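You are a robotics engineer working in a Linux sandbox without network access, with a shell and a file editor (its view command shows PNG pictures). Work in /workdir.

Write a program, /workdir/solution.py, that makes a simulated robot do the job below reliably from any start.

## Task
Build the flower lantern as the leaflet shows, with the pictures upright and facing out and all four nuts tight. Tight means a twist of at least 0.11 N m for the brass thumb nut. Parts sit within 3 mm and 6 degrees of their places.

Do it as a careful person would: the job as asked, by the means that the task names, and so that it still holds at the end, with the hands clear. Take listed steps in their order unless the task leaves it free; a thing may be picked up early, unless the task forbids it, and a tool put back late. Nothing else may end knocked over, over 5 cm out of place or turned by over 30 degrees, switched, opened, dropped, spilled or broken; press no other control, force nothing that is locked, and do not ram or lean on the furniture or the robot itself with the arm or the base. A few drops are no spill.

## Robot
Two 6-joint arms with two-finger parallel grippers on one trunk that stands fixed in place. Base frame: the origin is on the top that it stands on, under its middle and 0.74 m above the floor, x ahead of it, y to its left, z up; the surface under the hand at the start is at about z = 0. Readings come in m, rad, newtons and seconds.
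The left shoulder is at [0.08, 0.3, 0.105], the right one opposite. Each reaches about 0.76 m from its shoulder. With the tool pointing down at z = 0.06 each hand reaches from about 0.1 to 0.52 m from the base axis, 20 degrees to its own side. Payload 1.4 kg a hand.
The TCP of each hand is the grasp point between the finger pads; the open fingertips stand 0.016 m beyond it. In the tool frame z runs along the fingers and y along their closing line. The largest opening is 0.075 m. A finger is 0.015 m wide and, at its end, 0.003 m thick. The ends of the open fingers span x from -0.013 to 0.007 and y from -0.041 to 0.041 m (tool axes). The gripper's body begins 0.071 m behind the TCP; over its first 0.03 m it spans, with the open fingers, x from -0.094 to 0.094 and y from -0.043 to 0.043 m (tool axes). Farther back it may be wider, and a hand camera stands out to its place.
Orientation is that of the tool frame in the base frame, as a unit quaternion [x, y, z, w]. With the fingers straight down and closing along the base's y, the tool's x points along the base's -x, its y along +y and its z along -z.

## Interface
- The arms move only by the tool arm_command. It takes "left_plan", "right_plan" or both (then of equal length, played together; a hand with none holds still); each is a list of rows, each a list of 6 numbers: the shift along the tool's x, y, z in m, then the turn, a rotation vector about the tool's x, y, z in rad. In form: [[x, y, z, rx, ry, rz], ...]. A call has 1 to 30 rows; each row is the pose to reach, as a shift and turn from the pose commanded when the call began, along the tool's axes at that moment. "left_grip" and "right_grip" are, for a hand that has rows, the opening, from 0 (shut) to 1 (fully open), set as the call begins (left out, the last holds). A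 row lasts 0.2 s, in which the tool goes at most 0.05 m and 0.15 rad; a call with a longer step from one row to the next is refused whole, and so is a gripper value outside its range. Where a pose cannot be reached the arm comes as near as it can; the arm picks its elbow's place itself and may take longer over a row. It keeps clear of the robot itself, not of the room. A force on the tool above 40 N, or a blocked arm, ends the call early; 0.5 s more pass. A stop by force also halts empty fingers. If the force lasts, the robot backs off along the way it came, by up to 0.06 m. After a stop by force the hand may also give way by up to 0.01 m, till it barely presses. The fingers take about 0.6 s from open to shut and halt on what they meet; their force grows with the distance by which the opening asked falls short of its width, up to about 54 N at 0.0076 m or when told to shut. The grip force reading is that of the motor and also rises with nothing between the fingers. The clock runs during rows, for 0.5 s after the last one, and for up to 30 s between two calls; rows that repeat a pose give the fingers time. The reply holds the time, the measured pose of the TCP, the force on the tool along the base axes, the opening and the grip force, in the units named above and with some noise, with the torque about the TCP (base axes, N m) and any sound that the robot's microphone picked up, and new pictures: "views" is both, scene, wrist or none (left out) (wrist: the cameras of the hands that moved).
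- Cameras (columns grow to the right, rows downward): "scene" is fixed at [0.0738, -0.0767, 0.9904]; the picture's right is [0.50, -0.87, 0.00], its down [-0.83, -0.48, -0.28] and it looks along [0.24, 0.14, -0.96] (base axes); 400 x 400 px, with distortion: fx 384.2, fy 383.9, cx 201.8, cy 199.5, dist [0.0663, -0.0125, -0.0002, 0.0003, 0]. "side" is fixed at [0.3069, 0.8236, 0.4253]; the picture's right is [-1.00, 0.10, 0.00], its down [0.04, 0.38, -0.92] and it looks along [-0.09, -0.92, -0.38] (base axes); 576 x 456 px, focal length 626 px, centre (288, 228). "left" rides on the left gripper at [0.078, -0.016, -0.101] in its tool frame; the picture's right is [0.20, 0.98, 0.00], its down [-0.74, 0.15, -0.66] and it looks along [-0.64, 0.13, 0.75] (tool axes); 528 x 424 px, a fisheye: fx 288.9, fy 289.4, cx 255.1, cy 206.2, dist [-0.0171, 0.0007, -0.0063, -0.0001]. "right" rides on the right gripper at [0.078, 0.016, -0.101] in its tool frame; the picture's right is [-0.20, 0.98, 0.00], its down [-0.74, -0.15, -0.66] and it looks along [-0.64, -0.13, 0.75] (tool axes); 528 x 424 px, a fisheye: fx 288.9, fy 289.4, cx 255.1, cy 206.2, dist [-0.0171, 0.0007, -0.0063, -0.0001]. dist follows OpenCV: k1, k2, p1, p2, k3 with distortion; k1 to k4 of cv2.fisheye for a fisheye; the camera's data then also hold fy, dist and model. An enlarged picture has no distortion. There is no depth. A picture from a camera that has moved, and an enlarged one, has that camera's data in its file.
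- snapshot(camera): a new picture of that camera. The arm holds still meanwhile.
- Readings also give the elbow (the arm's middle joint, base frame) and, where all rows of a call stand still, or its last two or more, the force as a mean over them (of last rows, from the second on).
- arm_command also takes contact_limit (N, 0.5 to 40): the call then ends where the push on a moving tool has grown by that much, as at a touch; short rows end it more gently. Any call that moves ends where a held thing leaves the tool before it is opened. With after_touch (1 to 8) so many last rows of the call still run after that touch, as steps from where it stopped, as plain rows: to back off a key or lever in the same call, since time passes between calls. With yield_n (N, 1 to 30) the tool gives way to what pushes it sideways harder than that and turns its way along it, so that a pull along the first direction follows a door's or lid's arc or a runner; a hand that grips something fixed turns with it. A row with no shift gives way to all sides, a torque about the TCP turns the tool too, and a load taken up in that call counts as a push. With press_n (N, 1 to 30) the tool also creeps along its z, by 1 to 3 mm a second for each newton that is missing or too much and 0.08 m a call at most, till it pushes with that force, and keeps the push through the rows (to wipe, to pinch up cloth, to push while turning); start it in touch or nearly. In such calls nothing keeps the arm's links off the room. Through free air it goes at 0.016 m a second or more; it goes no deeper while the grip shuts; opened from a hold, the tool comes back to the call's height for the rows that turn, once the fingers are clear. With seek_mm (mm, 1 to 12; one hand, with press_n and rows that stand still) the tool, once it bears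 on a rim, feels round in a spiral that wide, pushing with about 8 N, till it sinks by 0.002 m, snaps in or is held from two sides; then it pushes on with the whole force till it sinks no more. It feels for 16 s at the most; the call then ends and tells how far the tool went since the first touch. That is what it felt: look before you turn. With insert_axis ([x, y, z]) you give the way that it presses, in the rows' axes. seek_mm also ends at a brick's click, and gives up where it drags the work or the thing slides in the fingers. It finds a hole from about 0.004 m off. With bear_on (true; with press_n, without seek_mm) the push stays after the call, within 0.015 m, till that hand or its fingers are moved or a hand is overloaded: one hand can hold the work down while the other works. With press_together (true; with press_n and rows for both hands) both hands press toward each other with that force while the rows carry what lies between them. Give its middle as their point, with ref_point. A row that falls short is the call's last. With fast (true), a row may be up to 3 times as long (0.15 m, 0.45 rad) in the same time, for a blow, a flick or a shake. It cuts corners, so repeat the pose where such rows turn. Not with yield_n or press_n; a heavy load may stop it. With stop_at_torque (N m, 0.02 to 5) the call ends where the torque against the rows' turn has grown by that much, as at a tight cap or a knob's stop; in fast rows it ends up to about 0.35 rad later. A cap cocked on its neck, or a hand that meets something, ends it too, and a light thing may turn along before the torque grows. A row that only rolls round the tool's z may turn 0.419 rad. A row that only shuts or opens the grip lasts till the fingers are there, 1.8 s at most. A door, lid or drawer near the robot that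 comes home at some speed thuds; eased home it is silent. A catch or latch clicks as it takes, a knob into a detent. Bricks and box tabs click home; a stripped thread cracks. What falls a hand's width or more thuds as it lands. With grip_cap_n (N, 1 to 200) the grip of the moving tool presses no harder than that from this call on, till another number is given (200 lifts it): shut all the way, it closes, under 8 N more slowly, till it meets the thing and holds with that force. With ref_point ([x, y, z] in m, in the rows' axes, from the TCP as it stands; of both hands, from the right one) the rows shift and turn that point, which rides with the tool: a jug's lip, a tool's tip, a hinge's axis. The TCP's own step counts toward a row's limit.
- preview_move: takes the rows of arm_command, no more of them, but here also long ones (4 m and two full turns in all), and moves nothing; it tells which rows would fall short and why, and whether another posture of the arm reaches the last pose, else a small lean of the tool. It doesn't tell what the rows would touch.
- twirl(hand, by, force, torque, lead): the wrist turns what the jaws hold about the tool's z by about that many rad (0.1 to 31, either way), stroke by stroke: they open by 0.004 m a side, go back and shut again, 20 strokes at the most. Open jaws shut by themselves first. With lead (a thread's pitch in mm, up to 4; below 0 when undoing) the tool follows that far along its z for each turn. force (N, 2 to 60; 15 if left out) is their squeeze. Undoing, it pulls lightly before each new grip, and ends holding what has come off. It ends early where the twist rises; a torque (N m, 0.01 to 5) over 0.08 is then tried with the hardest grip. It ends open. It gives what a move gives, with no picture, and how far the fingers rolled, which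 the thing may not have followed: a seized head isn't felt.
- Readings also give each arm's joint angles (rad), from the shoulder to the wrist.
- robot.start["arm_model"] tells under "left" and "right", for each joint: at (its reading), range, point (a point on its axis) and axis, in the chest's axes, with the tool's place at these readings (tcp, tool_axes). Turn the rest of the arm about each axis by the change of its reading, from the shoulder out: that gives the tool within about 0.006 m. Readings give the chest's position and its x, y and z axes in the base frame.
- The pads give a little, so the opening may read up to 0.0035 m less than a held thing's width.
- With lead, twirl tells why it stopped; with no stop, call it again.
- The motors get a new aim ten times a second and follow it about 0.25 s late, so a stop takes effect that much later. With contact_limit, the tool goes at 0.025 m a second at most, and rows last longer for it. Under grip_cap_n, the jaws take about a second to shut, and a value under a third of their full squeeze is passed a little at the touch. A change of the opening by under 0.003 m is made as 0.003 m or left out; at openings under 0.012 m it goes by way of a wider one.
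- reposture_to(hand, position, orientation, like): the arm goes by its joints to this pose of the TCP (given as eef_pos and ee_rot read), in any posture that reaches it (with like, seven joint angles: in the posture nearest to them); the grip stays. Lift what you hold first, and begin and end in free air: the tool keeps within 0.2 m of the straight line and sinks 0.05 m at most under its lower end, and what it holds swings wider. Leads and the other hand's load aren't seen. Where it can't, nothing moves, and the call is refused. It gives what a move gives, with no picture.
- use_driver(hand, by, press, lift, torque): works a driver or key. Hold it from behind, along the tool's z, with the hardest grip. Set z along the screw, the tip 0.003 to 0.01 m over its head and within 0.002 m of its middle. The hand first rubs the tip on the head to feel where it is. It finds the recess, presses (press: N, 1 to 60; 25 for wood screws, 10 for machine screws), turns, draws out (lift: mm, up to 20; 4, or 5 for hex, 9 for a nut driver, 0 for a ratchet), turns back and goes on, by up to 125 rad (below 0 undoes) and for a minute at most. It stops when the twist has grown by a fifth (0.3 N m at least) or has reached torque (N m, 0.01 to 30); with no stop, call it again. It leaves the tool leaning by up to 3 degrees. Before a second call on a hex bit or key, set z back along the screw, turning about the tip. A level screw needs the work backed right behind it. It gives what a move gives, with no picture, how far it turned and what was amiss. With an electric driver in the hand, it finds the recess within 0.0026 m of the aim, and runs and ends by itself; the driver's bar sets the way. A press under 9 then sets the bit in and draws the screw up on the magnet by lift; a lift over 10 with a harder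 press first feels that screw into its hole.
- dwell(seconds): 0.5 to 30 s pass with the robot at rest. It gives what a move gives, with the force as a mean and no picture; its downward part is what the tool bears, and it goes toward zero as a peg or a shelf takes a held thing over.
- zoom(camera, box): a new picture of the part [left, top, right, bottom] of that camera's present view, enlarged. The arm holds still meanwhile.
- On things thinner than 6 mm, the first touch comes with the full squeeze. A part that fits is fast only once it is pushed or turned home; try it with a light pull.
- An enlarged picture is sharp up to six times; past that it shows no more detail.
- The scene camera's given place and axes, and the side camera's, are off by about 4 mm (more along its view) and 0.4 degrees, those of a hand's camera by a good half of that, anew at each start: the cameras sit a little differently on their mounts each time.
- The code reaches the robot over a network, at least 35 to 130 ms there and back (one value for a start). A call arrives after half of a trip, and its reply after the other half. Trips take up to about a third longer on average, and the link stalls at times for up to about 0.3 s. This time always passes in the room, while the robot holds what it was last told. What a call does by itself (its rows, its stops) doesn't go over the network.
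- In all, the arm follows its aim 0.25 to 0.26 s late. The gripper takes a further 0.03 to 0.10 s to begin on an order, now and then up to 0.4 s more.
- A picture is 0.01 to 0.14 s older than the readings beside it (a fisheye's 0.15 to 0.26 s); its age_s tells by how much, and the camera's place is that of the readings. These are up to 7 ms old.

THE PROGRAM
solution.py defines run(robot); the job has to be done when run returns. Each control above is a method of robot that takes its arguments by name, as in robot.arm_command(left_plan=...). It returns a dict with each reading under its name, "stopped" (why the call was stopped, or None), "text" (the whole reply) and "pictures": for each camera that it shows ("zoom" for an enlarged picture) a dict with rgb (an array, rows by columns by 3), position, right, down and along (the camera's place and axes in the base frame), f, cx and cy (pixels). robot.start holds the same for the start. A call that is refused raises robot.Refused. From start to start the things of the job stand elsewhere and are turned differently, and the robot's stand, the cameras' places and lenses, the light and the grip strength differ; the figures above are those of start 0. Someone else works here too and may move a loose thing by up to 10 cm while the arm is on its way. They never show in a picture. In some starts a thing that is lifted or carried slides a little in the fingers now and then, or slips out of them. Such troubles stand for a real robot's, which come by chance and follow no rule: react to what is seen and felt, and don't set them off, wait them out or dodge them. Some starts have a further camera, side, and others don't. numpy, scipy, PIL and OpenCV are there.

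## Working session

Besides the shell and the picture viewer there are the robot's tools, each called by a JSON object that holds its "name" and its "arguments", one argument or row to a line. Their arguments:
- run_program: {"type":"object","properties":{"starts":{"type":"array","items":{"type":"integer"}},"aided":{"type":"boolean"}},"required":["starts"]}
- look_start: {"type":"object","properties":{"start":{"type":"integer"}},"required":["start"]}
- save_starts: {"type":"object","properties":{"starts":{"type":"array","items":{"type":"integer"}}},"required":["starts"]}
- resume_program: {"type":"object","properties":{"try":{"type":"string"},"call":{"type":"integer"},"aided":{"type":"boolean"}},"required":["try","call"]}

Start 0 reads:
time_s: 0.0
left_eef_pos: [0.3968, 0.297, 0.1106]
left_ee_rot: [-0.001, 1.0, -0.002, -0.013]
left_contact_force: [0.4, 0.2, -0.2]
left_torque: [0.0, -0.01, 0.02]
left_opening: 0.0749
left_finger_force: 0.0
left_joint angles: [0.007, 0.45, 0.0, 1.333, 1.384, 1.567, 0.007]
left_elbow: [0.1951, 0.2991, 0.3428]
right_eef_pos: [0.3964, -0.2964, 0.1189]
right_ee_rot: [0.0, 1.0, 0.003, -0.02]
right_contact_force: [0.1, -0.1, -0.5]
right_torque: [0.01, 0.0, -0.02]
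right_opening: 0.0749
right_finger_force: 0.2
right_joint angles: [0.007, 0.464, 0.0, 1.281, 1.435, 1.566, 0.007]
right_elbow: [0.198, -0.299, 0.3409]
chest position: [-0.0002, -0.0, 0.1051]
chest axes: [[1.0, 0.0, 0.0], [0.0, 1.0, 0.0], [0.0, 0.0, 1.0]]
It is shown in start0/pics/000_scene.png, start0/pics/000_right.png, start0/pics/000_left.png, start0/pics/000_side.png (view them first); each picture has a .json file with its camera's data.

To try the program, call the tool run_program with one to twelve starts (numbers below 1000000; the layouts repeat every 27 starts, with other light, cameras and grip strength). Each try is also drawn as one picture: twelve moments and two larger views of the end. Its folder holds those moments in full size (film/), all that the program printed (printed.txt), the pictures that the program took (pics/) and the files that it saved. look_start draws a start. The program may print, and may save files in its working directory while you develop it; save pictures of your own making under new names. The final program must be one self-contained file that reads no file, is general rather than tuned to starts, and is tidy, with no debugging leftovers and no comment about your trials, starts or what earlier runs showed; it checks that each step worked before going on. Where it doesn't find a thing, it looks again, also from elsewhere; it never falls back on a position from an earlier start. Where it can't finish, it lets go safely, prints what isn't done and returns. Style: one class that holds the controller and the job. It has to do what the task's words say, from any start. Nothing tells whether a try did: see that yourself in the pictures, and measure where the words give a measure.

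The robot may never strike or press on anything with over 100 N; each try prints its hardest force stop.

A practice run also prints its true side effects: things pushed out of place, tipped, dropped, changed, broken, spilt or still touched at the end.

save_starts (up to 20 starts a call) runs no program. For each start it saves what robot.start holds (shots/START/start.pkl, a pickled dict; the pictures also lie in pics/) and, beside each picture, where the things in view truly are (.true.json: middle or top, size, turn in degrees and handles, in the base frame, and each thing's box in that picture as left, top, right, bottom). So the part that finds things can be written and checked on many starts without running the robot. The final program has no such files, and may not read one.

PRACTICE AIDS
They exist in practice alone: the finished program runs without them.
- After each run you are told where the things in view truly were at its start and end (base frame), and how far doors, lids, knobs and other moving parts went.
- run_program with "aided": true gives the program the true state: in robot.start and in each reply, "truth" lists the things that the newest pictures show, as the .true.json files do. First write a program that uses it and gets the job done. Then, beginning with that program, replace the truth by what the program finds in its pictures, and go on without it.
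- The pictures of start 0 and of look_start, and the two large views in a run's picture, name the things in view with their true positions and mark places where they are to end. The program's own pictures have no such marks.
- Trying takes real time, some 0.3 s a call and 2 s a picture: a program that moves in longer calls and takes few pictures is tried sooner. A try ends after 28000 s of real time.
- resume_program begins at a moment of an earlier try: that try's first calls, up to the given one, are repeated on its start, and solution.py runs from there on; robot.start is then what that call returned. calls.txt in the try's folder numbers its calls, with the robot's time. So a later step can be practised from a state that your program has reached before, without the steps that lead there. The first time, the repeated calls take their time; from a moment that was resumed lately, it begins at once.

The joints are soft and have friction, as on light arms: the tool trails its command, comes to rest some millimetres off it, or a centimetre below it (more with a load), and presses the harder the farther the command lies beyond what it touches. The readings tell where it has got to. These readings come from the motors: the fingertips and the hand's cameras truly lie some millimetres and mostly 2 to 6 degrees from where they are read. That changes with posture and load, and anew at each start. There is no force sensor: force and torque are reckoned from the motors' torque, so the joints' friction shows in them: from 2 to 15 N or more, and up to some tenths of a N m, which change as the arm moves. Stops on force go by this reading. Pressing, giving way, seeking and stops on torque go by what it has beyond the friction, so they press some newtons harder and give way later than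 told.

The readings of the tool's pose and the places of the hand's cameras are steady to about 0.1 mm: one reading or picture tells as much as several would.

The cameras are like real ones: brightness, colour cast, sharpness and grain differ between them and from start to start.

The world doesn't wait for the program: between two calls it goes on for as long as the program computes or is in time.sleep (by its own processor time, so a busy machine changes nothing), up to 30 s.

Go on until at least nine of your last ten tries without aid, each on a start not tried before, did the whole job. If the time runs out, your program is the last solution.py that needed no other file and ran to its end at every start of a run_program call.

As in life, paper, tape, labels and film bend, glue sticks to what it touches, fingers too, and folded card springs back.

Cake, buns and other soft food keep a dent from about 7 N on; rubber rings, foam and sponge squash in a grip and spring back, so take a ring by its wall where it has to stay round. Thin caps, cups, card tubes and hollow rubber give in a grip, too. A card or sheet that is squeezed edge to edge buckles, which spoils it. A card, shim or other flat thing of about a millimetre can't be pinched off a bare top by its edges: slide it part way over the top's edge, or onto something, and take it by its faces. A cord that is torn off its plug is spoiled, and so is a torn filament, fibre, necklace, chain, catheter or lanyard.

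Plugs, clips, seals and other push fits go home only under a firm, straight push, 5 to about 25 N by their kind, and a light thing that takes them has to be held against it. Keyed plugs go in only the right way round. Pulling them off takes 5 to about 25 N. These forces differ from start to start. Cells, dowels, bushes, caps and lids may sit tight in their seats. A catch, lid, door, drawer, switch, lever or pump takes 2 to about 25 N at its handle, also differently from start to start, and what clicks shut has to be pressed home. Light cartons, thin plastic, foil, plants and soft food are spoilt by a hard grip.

```bash
cd /workdir; ls -laR . | head -50; nproc; free -g; python3 -V; pip list 2>/dev/null | head -60
```

```text
.:
total 16
drwxr-xr-x  4 agent agent 4096 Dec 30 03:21 .
drwxr-xr-x 22 root  root  4096 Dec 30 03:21 ..
drwxr-xr-x  2 agent agent 4096 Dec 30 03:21 pics
drwxr-xr-x  3 agent agent 4096 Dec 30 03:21 start0

./pics:
total 8
drwxr-xr-x 2 agent agent 4096 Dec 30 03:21 .
drwxr-xr-x 4 agent agent 4096 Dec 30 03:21 ..

./start0:
total 12
drwxr-xr-x 3 agent agent 4096 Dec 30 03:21 .
drwxr-xr-x 4 agent agent 4096 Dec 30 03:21 ..
drwxr-xr-x 2 agent agent 4096 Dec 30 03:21 pics

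./start0/pics:
total 1224
drwxr-xr-x 2 agent agent   4096 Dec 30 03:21 .
drwxr-xr-x 3 agent agent   4096 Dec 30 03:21 ..
-rw-r--r-- 1 agent agent    273 Jan  1  1970 000_left.json
-rw-r--r-- 1 agent agent 320843 Jan  1  1970 000_left.png
-rw-r--r-- 1 agent agent    279 Jan  1  1970 000_right.json
-rw-r--r-- 1 agent agent 250938 Jan  1  1970 000_right.png
-rw-r--r-- 1 agent agent    277 Jan  1  1970 000_scene.json
-rw-r--r-- 1 agent agent 269381 Jan  1  1970 000_scene.png
-rw-r--r-- 1 agent agent    198 Jan  1  1970 000_side.json
-rw-r--r-- 1 agent agent 377189 Jan  1  1970 000_side.png
2
               total        used        free      shared  buff/cache   available
Mem:               3           0           3           0           0           3
Swap:              0           0           0
Python 3.13.15
```

View /workdir/start0/pics/000_scene.png

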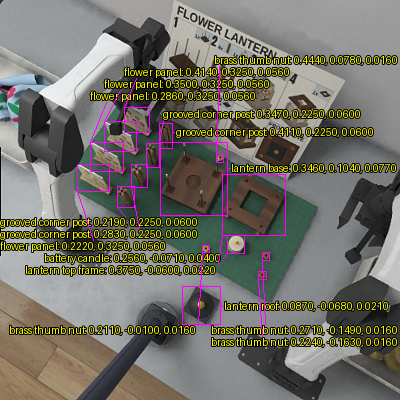

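View /workdir/start0/pics/000_side.png

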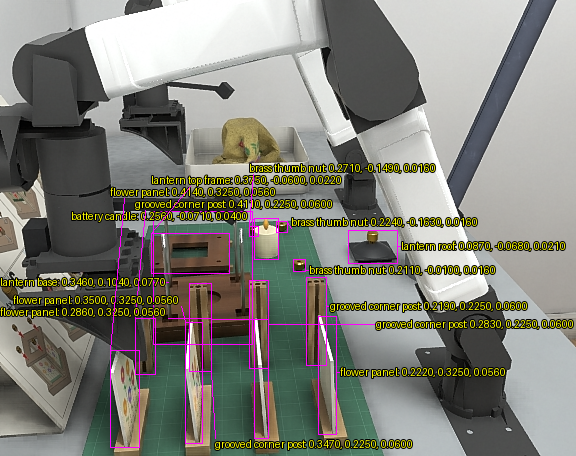

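View /workdir/start0/pics/000_left.png

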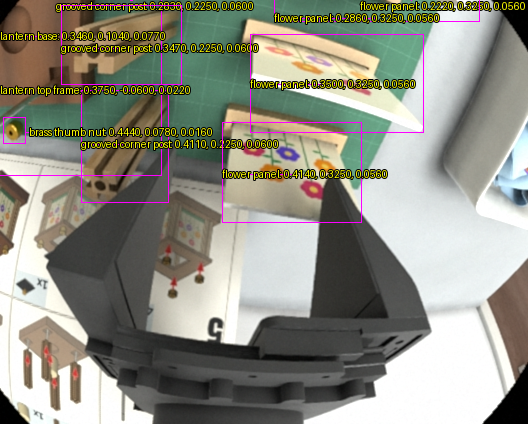

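View /workdir/start0/pics/000_right.png

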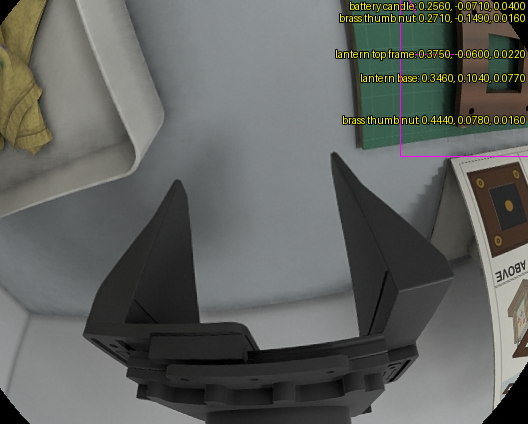

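{"name": "save_starts", "arguments": {
  "starts": [0,1,2,3,4,5,6,7,8,9,10,11,12,13]
}}

```text
shots/0: start.pkl, pics/000_scene.true.json, pics/000_right.true.json, pics/000_left.true.json, pics/000_side.true.json
shots/1: start.pkl, pics/000_scene.true.json, pics/000_right.true.json, pics/000_left.true.json, pics/000_side.true.json
shots/2: start.pkl, pics/000_scene.true.json, pics/000_right.true.json, pics/000_left.true.json, pics/000_side.true.json
shots/3: start.pkl, pics/000_scene.true.json, pics/000_right.true.json, pics/000_left.true.json, pics/000_side.true.json
shots/4: start.pkl, pics/000_scene.true.json, pics/000_right.true.json, pics/000_left.true.json, pics/000_side.true.json
shots/5: start.pkl, pics/000_scene.true.json, pics/000_right.true.json, pics/000_left.true.json, pics/000_side.true.json
shots/6: start.pkl, pics/000_scene.true.json, pics/000_right.true.json, pics/000_left.true.json, pics/000_side.true.json
shots/7: start.pkl, pics/000_scene.true.json, pics/000_right.true.json, pics/000_left.true.json, pics/000_side.true.json
shots/8: start.pkl, pics/000_scene.true.json, pics/000_right.true.json, pics/000_left.true.json, pics/000_side.true.json
shots/9: start.pkl, pics/000_scene.true.json, pics/000_right.true.json, pics/000_left.true.json, pics/000_side.true.json
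shots/10: start.pkl, pics/000_scene.true.json, pics/000_right.true.json, pics/000_left.true.json, pics/000_side.true.json
shots/11: start.pkl, pics/000_scene.true.json, pics/000_right.true.json, pics/000_left.true.json, pics/000_side.true.json
shots/12: start.pkl, pics/000_scene.true.json, pics/000_right.true.json, pics/000_left.true.json, pics/000_side.true.json
shots/13: start.pkl, pics/000_scene.true.json, pics/000_right.true.json, pics/000_left.true.json, pics/000_side.true.json
```

```bash
cd /workdir; cat start0/pics/*.json; python3 -c "
import numpy, scipy, cv2, PIL; print(numpy.__version__, scipy.__version__, cv2.__version__, PIL.__version__)
import pkgutil; print([m.name for m in pkgutil.iter_modules() if 'site-packages' in str(m.module_finder)])"; which gcc g++ cc
```

```text
{"position": [0.321, 0.2804, 0.2143], "right": [-0.2028, 0.9793, -0.0001], "down": [0.7546, 0.1563, 0.6373], "along": [0.624, 0.1292, -0.7706], "f": 288.9, "cx": 255.1, "cy": 206.2, "fy": 289.4, "dist": [-0.0171, 0.0007, -0.0063, -0.0001], "model": "fisheye", "age_s": 0.2}{"position": [0.3222, -0.2809, 0.2236], "right": [0.2047, 0.9788, -0.0052], "down": [0.7633, -0.1563, 0.6269], "along": [0.6128, -0.1323, -0.7791], "f": 288.9, "cx": 255.1, "cy": 206.2, "fy": 289.4, "dist": [-0.0171, 0.0007, -0.0063, -0.0001], "model": "fisheye", "age_s": 0.248}{"position": [0.0738, -0.0767, 0.9904], "right": [0.5001, -0.866, 0.0], "down": [-0.8307, -0.4798, -0.2824], "along": [0.2446, 0.1412, -0.9593], "f": 384.2, "cx": 201.8, "cy": 199.5, "fy": 383.9, "dist": [0.0663, -0.0125, -0.0002, 0.0003, 0], "model": "radial", "age_s": 0.047}{"position": [0.3069, 0.8236, 0.4253], "right": [-0.9953, 0.0969, 0.0], "down": [0.0372, 0.3823, -0.9233], "along": [-0.0895, -0.9189, -0.3841], "f": 626.4, "cx": 288.0, "cy":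 228.0, "age_s": 0.031}2.3.5 1.16.1 4.12.0 12.3.0
['OpenGL', 'PIL', 'absl', 'etils', 'fsspec', 'glfw', 'importlib_resources', 'mujoco', 'numpy', 'scipy', 'typing_extensions', 'zipp']which: no gcc in (/usr/local/sbin:/usr/local/bin:/usr/sbin:/usr/bin:/sbin:/bin)
which: no g++ in (/usr/local/sbin:/usr/local/bin:/usr/sbin:/usr/bin:/sbin:/bin)
which: no cc in (/usr/local/sbin:/usr/local/bin:/usr/sbin:/usr/bin:/sbin:/bin)
```

```bash
cd /workdir; ls shots/0 shots/0/pics; cat shots/0/pics/000_scene.true.json; echo; python3 -c "
import pickle,numpy as np
d=pickle.load(open('shots/0/start.pkl','rb'))
for k,v in d.items():
    if k=='pictures':
        for c,p in v.items(): print(c,{a:(b.shape if a=='rgb' else b) for a,b in p.items()})
    else: print(k,repr(v))
"
```

```text
shots/0:
pics
start.pkl

shots/0/pics:
000_left.json
000_left.png
000_left.true.json
000_right.json
000_right.png
000_right.true.json
000_scene.json
000_scene.png
000_scene.true.json
000_side.json
000_side.png
000_side.true.json
{"time_s": 0.0, "things": [{"name": "lantern base", "centre": [0.346, 0.104, 0.077], "size": [0.13, 0.13, 0.135], "yaw": -176.0, "tilt": 0, "foot_top_z": [0.009, 0.144], "box": [160, 142, 227, 215]}, {"name": "battery candle", "centre": [0.256, -0.071, 0.04], "size": [0.038, 0.038, 0.061], "yaw": -7.0, "tilt": 0, "foot_top_z": [0.009, 0.07], "box": [227, 235, 244, 253]}, {"name": "grooved corner post", "centre": [0.219, 0.225, 0.06], "size": [0.018, 0.018, 0.102], "yaw": -90.0, "tilt": 0, "foot_top_z": [0.009, 0.111], "box": [117, 186, 134, 207]}, {"name": "grooved corner post", "centre": [0.283, 0.225, 0.06], "size": [0.018, 0.018, 0.102], "yaw": -90.0, "tilt": 0, "foot_top_z": [0.009, 0.111], "box": [131, 164, 147, 187]}, {"name": "grooved corner post", "centre": [0.347, 0.225, 0.06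], "size": [0.018, 0.018, 0.102], "yaw": -90.0, "tilt": 0, "foot_top_z": [0.009, 0.111], "box": [146, 143, 159, 167]}, {"name": "grooved corner post", "centre": [0.411, 0.225, 0.06], "size": [0.018, 0.018, 0.102], "yaw": -90.0, "tilt": 0, "foot_top_z": [0.009, 0.111], "box": [159, 123, 172, 148]}, {"name": "flower panel", "centre": [0.222, 0.325, 0.056], "size": [0.079, 0.003, 0.095], "yaw": -90.0, "tilt": 3, "foot_top_z": [0.009, 0.104], "box": [77, 164, 109, 191]}, {"name": "flower panel", "centre": [0.286, 0.325, 0.056], "size": [0.079, 0.003, 0.095], "yaw": -90.0, "tilt": 3, "foot_top_z": [0.009, 0.104], "box": [90, 142, 123, 171]}, {"name": "flower panel", "centre": [0.35, 0.325, 0.056], "size": [0.079, 0.003, 0.095], "yaw": -90.0, "tilt": 3, "foot_top_z": [0.009, 0.104], "box": [104, 121, 136, 151]}, {"name": "flower panel", "centre": [0.414, 0.325, 0.056], "size": [0.079, 0.003, 0.095], "yaw": -90.0, "tilt": 3, "foot_top_z": [0.009, 0.104], "box": [124, 107, 149, 132]}, {"name": "lantern top frame", "centre": [0.375, -0.06, 0.022], "size": [0.12, 0.12, 0.008], "yaw": -90.0, "tilt": 0, "foot_top_z": [0.018, 0.026], "box": [222, 174, 285, 235]}, {"name": "lantern roof", "centre": [0.087, -0.068, 0.021], "size": [0.066, 0.066, 0.041], "yaw": -180.0, "tilt": 0, "foot_top_z": [0.0, 0.041], "box": [182, 286, 220, 324]}, {"name": "brass thumb nut", "centre": [0.444, 0.078, 0.016], "size": [0.018, 0.018, 0.014], "yaw": 75.0, "tilt": 0, "foot_top_z": [0.009, 0.023], "box": [216, 155, 223, 162]}, {"name": "brass thumb nut", "centre": [0.271, -0.149, 0.016], "size": [0.018, 0.018, 0.014], "yaw": 145.0, "tilt": 0, "foot_top_z": [0.009, 0.023], "box": [262, 252, 269, 260]}, {"name": "brass thumb nut", "centre": [0.211, -0.01, 0.016], "size": [0.018, 0.018, 0.014], "yaw": 90.0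, "tilt": 0, "foot_top_z": [0.009, 0.023], "box": [202, 245, 209, 252]}, {"name": "brass thumb nut", "centre": [0.224, -0.163, 0.016], "size": [0.018, 0.018, 0.014], "yaw": 119.0, "tilt": 0, "foot_top_z": [0.009, 0.023], "box": [258, 271, 266, 279]}]}
stopped None
text 'time_s: 0.0\nleft_eef_pos: [0.3968, 0.297, 0.1106]\nleft_ee_rot: [-0.001, 1.0, -0.002, -0.013]\nleft_contact_force: [0.4, 0.2, -0.2]\nleft_torque: [0.0, -0.01, 0.02]\nleft_opening: 0.0749\nleft_finger_force: 0.0\nleft_joint angles: [0.007, 0.45, 0.0, 1.333, 1.384, 1.567, 0.007]\nleft_elbow: [0.1951, 0.2991, 0.3428]\nright_eef_pos: [0.3964, -0.2964, 0.1189]\nright_ee_rot: [0.0, 1.0, 0.003, -0.02]\nright_contact_force: [0.1, -0.1, -0.5]\nright_torque: [0.01, 0.0, -0.02]\nright_opening: 0.0749\nright_finger_force: 0.2\nright_joint angles: [0.007, 0.464, 0.0, 1.281, 1.435, 1.566, 0.007]\nright_elbow: [0.198, -0.299, 0.3409]\nchest position: [-0.0002, -0.0, 0.1051]\nchest axes: [[1.0, 0.0, 0.0], [0.0, 1.0, 0.0], [0.0, 0.0, 1.0]]'
time_s 0.0
left_eef_pos [0.3968, 0.297, 0.1106]
left_ee_rot [-0.001, 1.0, -0.002, -0.013]
left_contact_force [0.4, 0.2, -0.2]
left_torque [0.0, -0.01, 0.02]
left_opening 0.0749
left_finger_force 0.0
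left_joint angles [0.007, 0.45, 0.0, 1.333, 1.384, 1.567, 0.007]
left_elbow [0.1951, 0.2991, 0.3428]
right_eef_pos [0.3964, -0.2964, 0.1189]
right_ee_rot [0.0, 1.0, 0.003, -0.02]
right_contact_force [0.1, -0.1, -0.5]
right_torque [0.01, 0.0, -0.02]
right_opening 0.0749
right_finger_force 0.2
right_joint angles [0.007, 0.464, 0.0, 1.281, 1.435, 1.566, 0.007]
right_elbow [0.198, -0.299, 0.3409]
chest position [-0.0002, -0.0, 0.1051]
chest axes [[1.0, 0.0, 0.0], [0.0, 1.0, 0.0], [0.0, 0.0, 1.0]]
scene {'position': array([ 0.0738, -0.0767,  0.9904]), 'right': array([ 0.5001, -0.866 ,  0.    ]), 'down': array([-0.8307, -0.4798, -0.2824]), 'along': array([ 0.2446,  0.1412, -0.9593]), 'f': 384.2, 'cx': 201.8, 'cy': 199.5, 'fy': 383.9, 'dist': array([ 0.0663, -0.0125, -0.0002,  0.0003,  0.    ]), 'model': 'radial', 'age_s': 0.047, 'rgb': (400, 400, 3)}
right {'position': array([ 0.3222, -0.2809,  0.2236]), 'right': array([ 0.2047,  0.9788, -0.0052]), 'down': array([ 0.7633, -0.1563,  0.6269]), 'along': array([ 0.6128, -0.1323, -0.7791]), 'f': 288.9, 'cx': 255.1, 'cy': 206.2, 'fy': 289.4, 'dist': array([-0.0171,  0.0007, -0.0063, -0.0001]), 'model': 'fisheye', 'age_s': 0.248, 'rgb': (424, 528, 3)}
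left {'position': array([0.321 , 0.2804, 0.2143]), 'right': array([-2.028e-01,  9.793e-01, -1.000e-04]), 'down': array([0.7546, 0.1563, 0.6373]), 'along': array([ 0.624 ,  0.1292, -0.7706]), 'f': 288.9, 'cx': 255.1, 'cy': 206.2, 'fy': 289.4, 'dist': array([-0.0171,  0.0007, -0.0063, -0.0001]), 'model': 'fisheye', 'age_s': 0.2, 'rgb': (424, 528, 3)}
side {'position': array([0.3069, 0.8236, 0.4253]), 'right': array([-0.9953,  0.0969,  0.    ]), 'down': array([ 0.0372,  0.3823, -0.9233]), 'along': array([-0.0895, -0.9189, -0.3841]), 'f': 626.4, 'cx': 288.0, 'cy': 228.0, 'age_s': 0.031, 'rgb': (456, 576, 3)}
arm_model {'left': {'at': [0.00663, 0.45012, 0.0, 1.33396, 1.38335, 1.56765, 0.00785], 'range': [[-2.58309, 3.01942], [-1.53589, 2.05949], [0.0, 0.0], [0.03491, 3.05433], [-1.53589, 1.53589], [0.03491, 3.10669], [-2.05949, 2.05949]], 'point': [[0.06, 0.3, -0.0409], [0.08, 0.2998, 0.0], [0.08, 0.2998, 0.0], [0.1948, 0.2991, 0.2377], [0.447, 0.2974, 0.2445], [0.4846, 0.2972, 0.1695], [0.4442, 0.2973, 0.1353]], 'axis': [[0.0, 0.0, -1.0], [0.0067, 1.0, 0.0], [0.0, 0.0, 0.0], [0.0067, 1.0, 0.0], [0.0067, 1.0, 0.0], [0.9996, -0.0067, -0.0259], [0.0259, 0.003, 0.9997]], 'slides': [False, False, False, False, False, False, False], 'tcp': [0.3968, 0.2969, 0.0055], 'tool_axes': [[-0.9997, -0.0012, 0.0259], [-0.0012, 1.0, -0.0029], [-0.0259, -0.003, -0.9997]]}, 'right': {'at': [0.00663, 0.46496, 0.0, 1.28142, 1.43553, 1.56573, 0.00698], 'range': [[-2.58309, 3.01942], [-1.53589, 2.05949], [0.0, 0.0], [0.03491, 3.05433], [-1.53589, 1.53589], [0.03491, 3.10669], [-2.05949, 2.05949]], 'point': [[0.06, -0.3, -0.0409], [0.08, -0.2998, 0.0], [0.08, -0.2998, 0.0], [0.1984, -0.2991, 0.236], [0.4501, -0.2974, 0.2523], [0.4866, -0.2972, 0.1767], [0.4457, -0.2973, 0.1431]], 'axis': [[0.0, 0.0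, 1.0], [-0.0067, 1.0, 0.0], [0.0, 0.0, 0.0], [-0.0067, 1.0, 0.0], [-0.0067, 1.0, 0.0], [-0.9992, -0.0067, 0.0404], [-0.0404, 0.0048, -0.9992]], 'slides': [False, False, False, False, False, False, False], 'tcp': [0.3964, -0.2966, 0.0139], 'tool_axes': [[-0.9992, 0.0004, 0.0404], [0.0006, 1.0, 0.0048], [-0.0404, 0.0048, -0.9992]]}}
```

```bash
cd /workdir; python3 -c "
import pickle,numpy as np,cv2
ims=[]
for s in range(12):
    d=pickle.load(open(f'shots/{s}/start.pkl','rb'))
    ims.append(d['pictures']['scene']['rgb'])
    print(s,list(d['pictures']),d['pictures']['scene']['position'],d['left_eef_pos'],d['right_eef_pos'],d['chest position'] if 'chest position' in d else None)
m=np.vstack([np.hstack(ims[i*4:i*4+4]) for i in range(3)])
cv2.imwrite('m.png',m[...,::-1])
"
```

```text
0 ['scene', 'right', 'left', 'side'] [ 0.0738 -0.0767  0.9904] [0.3968, 0.297, 0.1106] [0.3964, -0.2964, 0.1189] [-0.0002, -0.0, 0.1051]
1 ['scene', 'right', 'left', 'side'] [0.2959 0.5105 0.8524] [0.3985, 0.2966, 0.1127] [0.3945, -0.2974, 0.121] [0.0, 0.0001, 0.1051]
2 ['scene', 'right', 'left', 'side'] [ 0.146  -0.0848  0.9739] [0.3976, 0.2968, 0.1225] [0.3982, -0.2966, 0.1191] [0.0001, -0.0001, 0.105]
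3 ['scene', 'right', 'left', 'side'] [ 0.0308 -0.0367  0.9774] [0.3954, 0.2969, 0.1104] [0.3971, -0.297, 0.1181] [0.0, -0.0001, 0.1049]
4 ['scene', 'right', 'left', 'side'] [ 0.0123 -0.1128  0.9723] [0.3968, 0.2969, 0.1187] [0.3981, -0.2965, 0.11] [0.0, 0.0001, 0.1049]
5 ['scene', 'right', 'left', 'side'] [ 0.0784 -0.228   0.9496] [0.3983, 0.2965, 0.1137] [0.3947, -0.2968, 0.1217] [0.0001, -0.0001, 0.1051]
6 ['scene', 'right', 'left', 'side'] [ 0.1108 -0.2165  0.9567] [0.3901, 0.2207, 0.1178] [0.3975, -0.297, 0.1172] [-0.0002, 0.0003, 0.105]
7 ['scene', 'right', 'left', 'side'] [ 0.0107 -0.0288  0.9662] [0.3984, 0.2962, 0.1138] [0.3982, -0.2967, 0.1154] [-0.0002, -0.0001, 0.1051]
8 ['scene', 'right', 'left', 'side'] [ 0.2836 -0.2678  1.1135] [0.397, 0.2965, 0.1106] [0.3971, -0.2968, 0.1189] [-0.0, -0.0001, 0.1048]
9 ['scene', 'right', 'left', 'side'] [-0.1212 -0.2539  1.3932] [0.3975, 0.2967, 0.1094] [0.3971, -0.2983, 0.1179] [-0.0, 0.0002, 0.105]
10 ['scene', 'right', 'left', 'side'] [ 0.0499 -0.0249  1.0696] [0.3957, 0.2964, 0.1102] [0.1881, -0.623, 0.1174] [0.0, -0.0, 0.1049]
11 ['scene', 'right', 'left', 'side'] [0.3661 0.032  1.0452] [0.3968, 0.2965, 0.1102] [0.3969, -0.2972, 0.1193] [0.0001, 0.0001, 0.105]
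```

View /workdir/m.png

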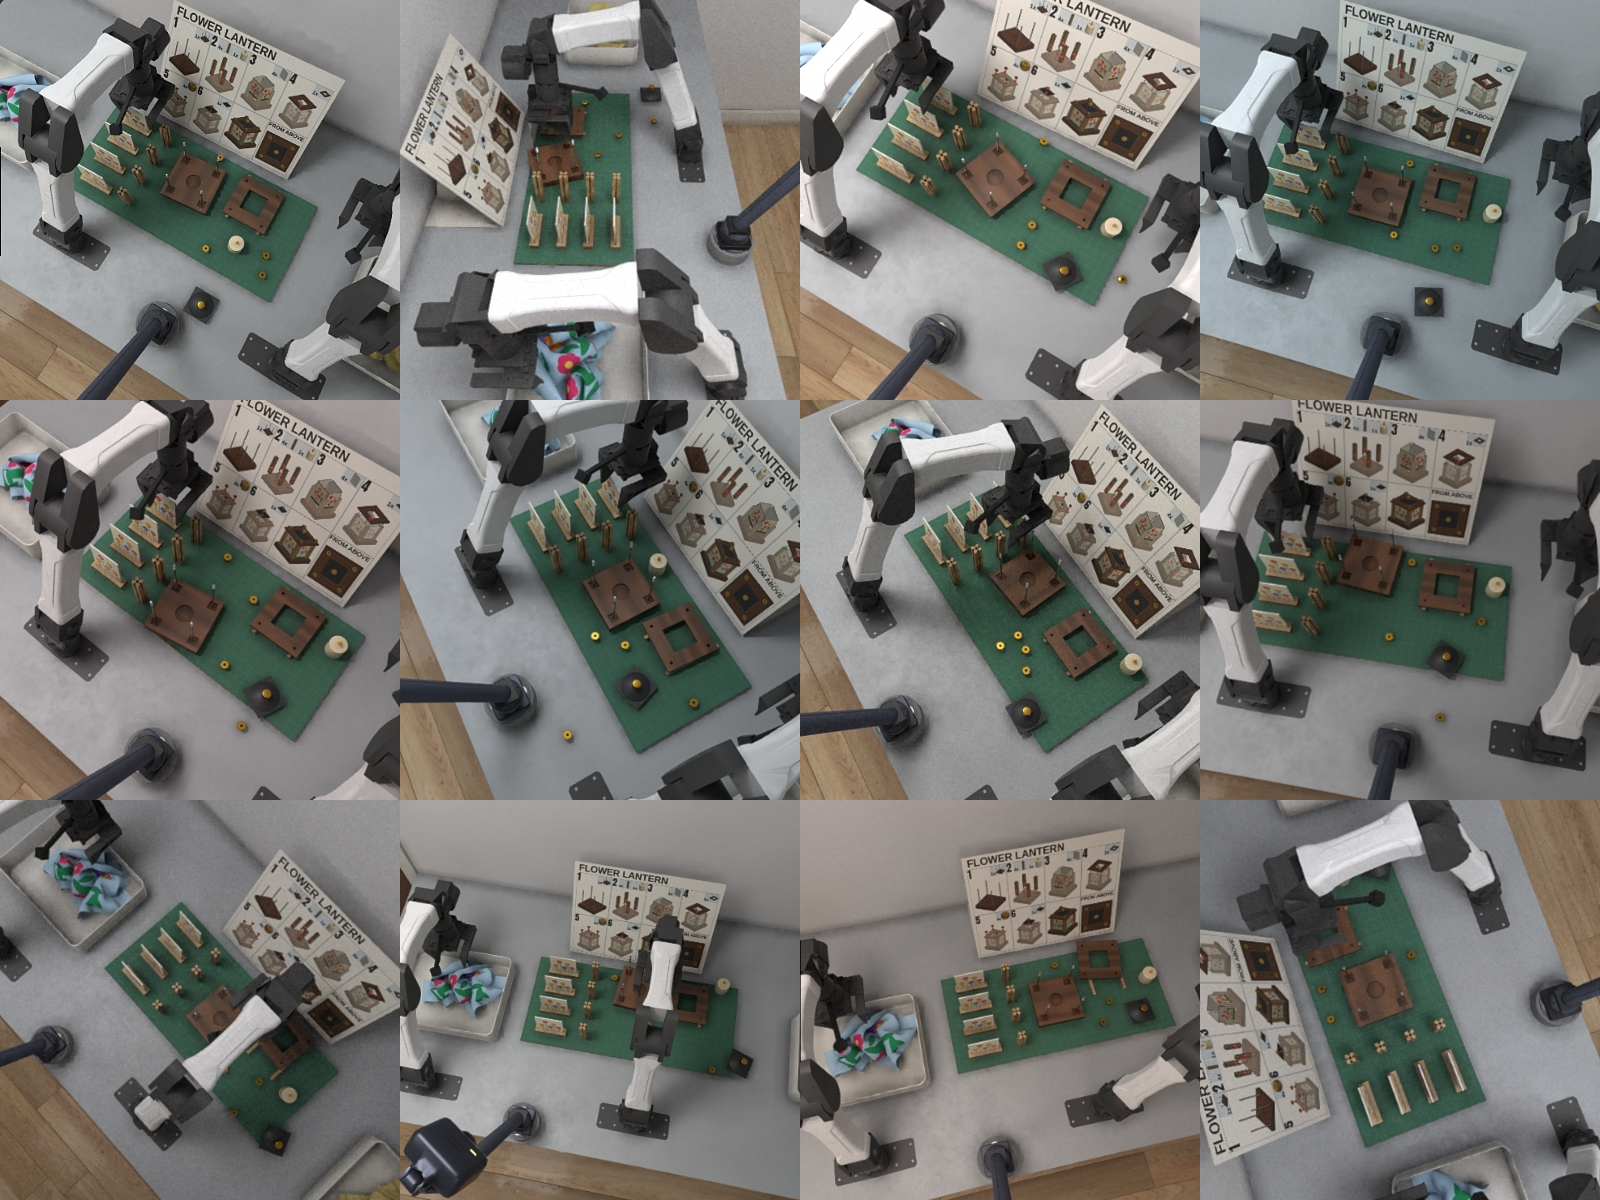

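{"name": "save_starts", "arguments": {
  "starts": [14,15,16,17,18,19,20,21,22,23,24,25,26,27,28]
}}

```text
shots/14: start.pkl, pics/000_scene.true.json, pics/000_right.true.json, pics/000_left.true.json, pics/000_side.true.json
start 15: the simulator could not run this start; take another
shots/16: start.pkl, pics/000_scene.true.json, pics/000_right.true.json, pics/000_left.true.json, pics/000_side.true.json
shots/17: start.pkl, pics/000_scene.true.json, pics/000_right.true.json, pics/000_left.true.json, pics/000_side.true.json
shots/18: start.pkl, pics/000_scene.true.json, pics/000_right.true.json, pics/000_left.true.json, pics/000_side.true.json
shots/19: start.pkl, pics/000_scene.true.json, pics/000_right.true.json, pics/000_left.true.json, pics/000_side.true.json
shots/20: start.pkl, pics/000_scene.true.json, pics/000_right.true.json, pics/000_left.true.json, pics/000_side.true.json
shots/21: start.pkl, pics/000_scene.true.json, pics/000_right.true.json, pics/000_left.true.json, pics/000_side.true.json
shots/22: start.pkl, pics/000_scene.true.json, pics/000_right.true.json, pics/000_left.true.json, pics/000_side.true.json
shots/23: start.pkl, pics/000_scene.true.json, pics/000_right.true.json, pics/000_left.true.json, pics/000_side.true.json
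shots/24: start.pkl, pics/000_scene.true.json, pics/000_right.true.json, pics/000_left.true.json, pics/000_side.true.json
shots/25: start.pkl, pics/000_scene.true.json, pics/000_right.true.json, pics/000_left.true.json, pics/000_side.true.json
shots/26: start.pkl, pics/000_scene.true.json, pics/000_right.true.json, pics/000_left.true.json, pics/000_side.true.json
shots/27: start.pkl, pics/000_scene.true.json, pics/000_right.true.json, pics/000_left.true.json, pics/000_side.true.json
shots/28: start.pkl, pics/000_scene.true.json, pics/000_right.true.json, pics/000_left.true.json, pics/000_side.true.json
```

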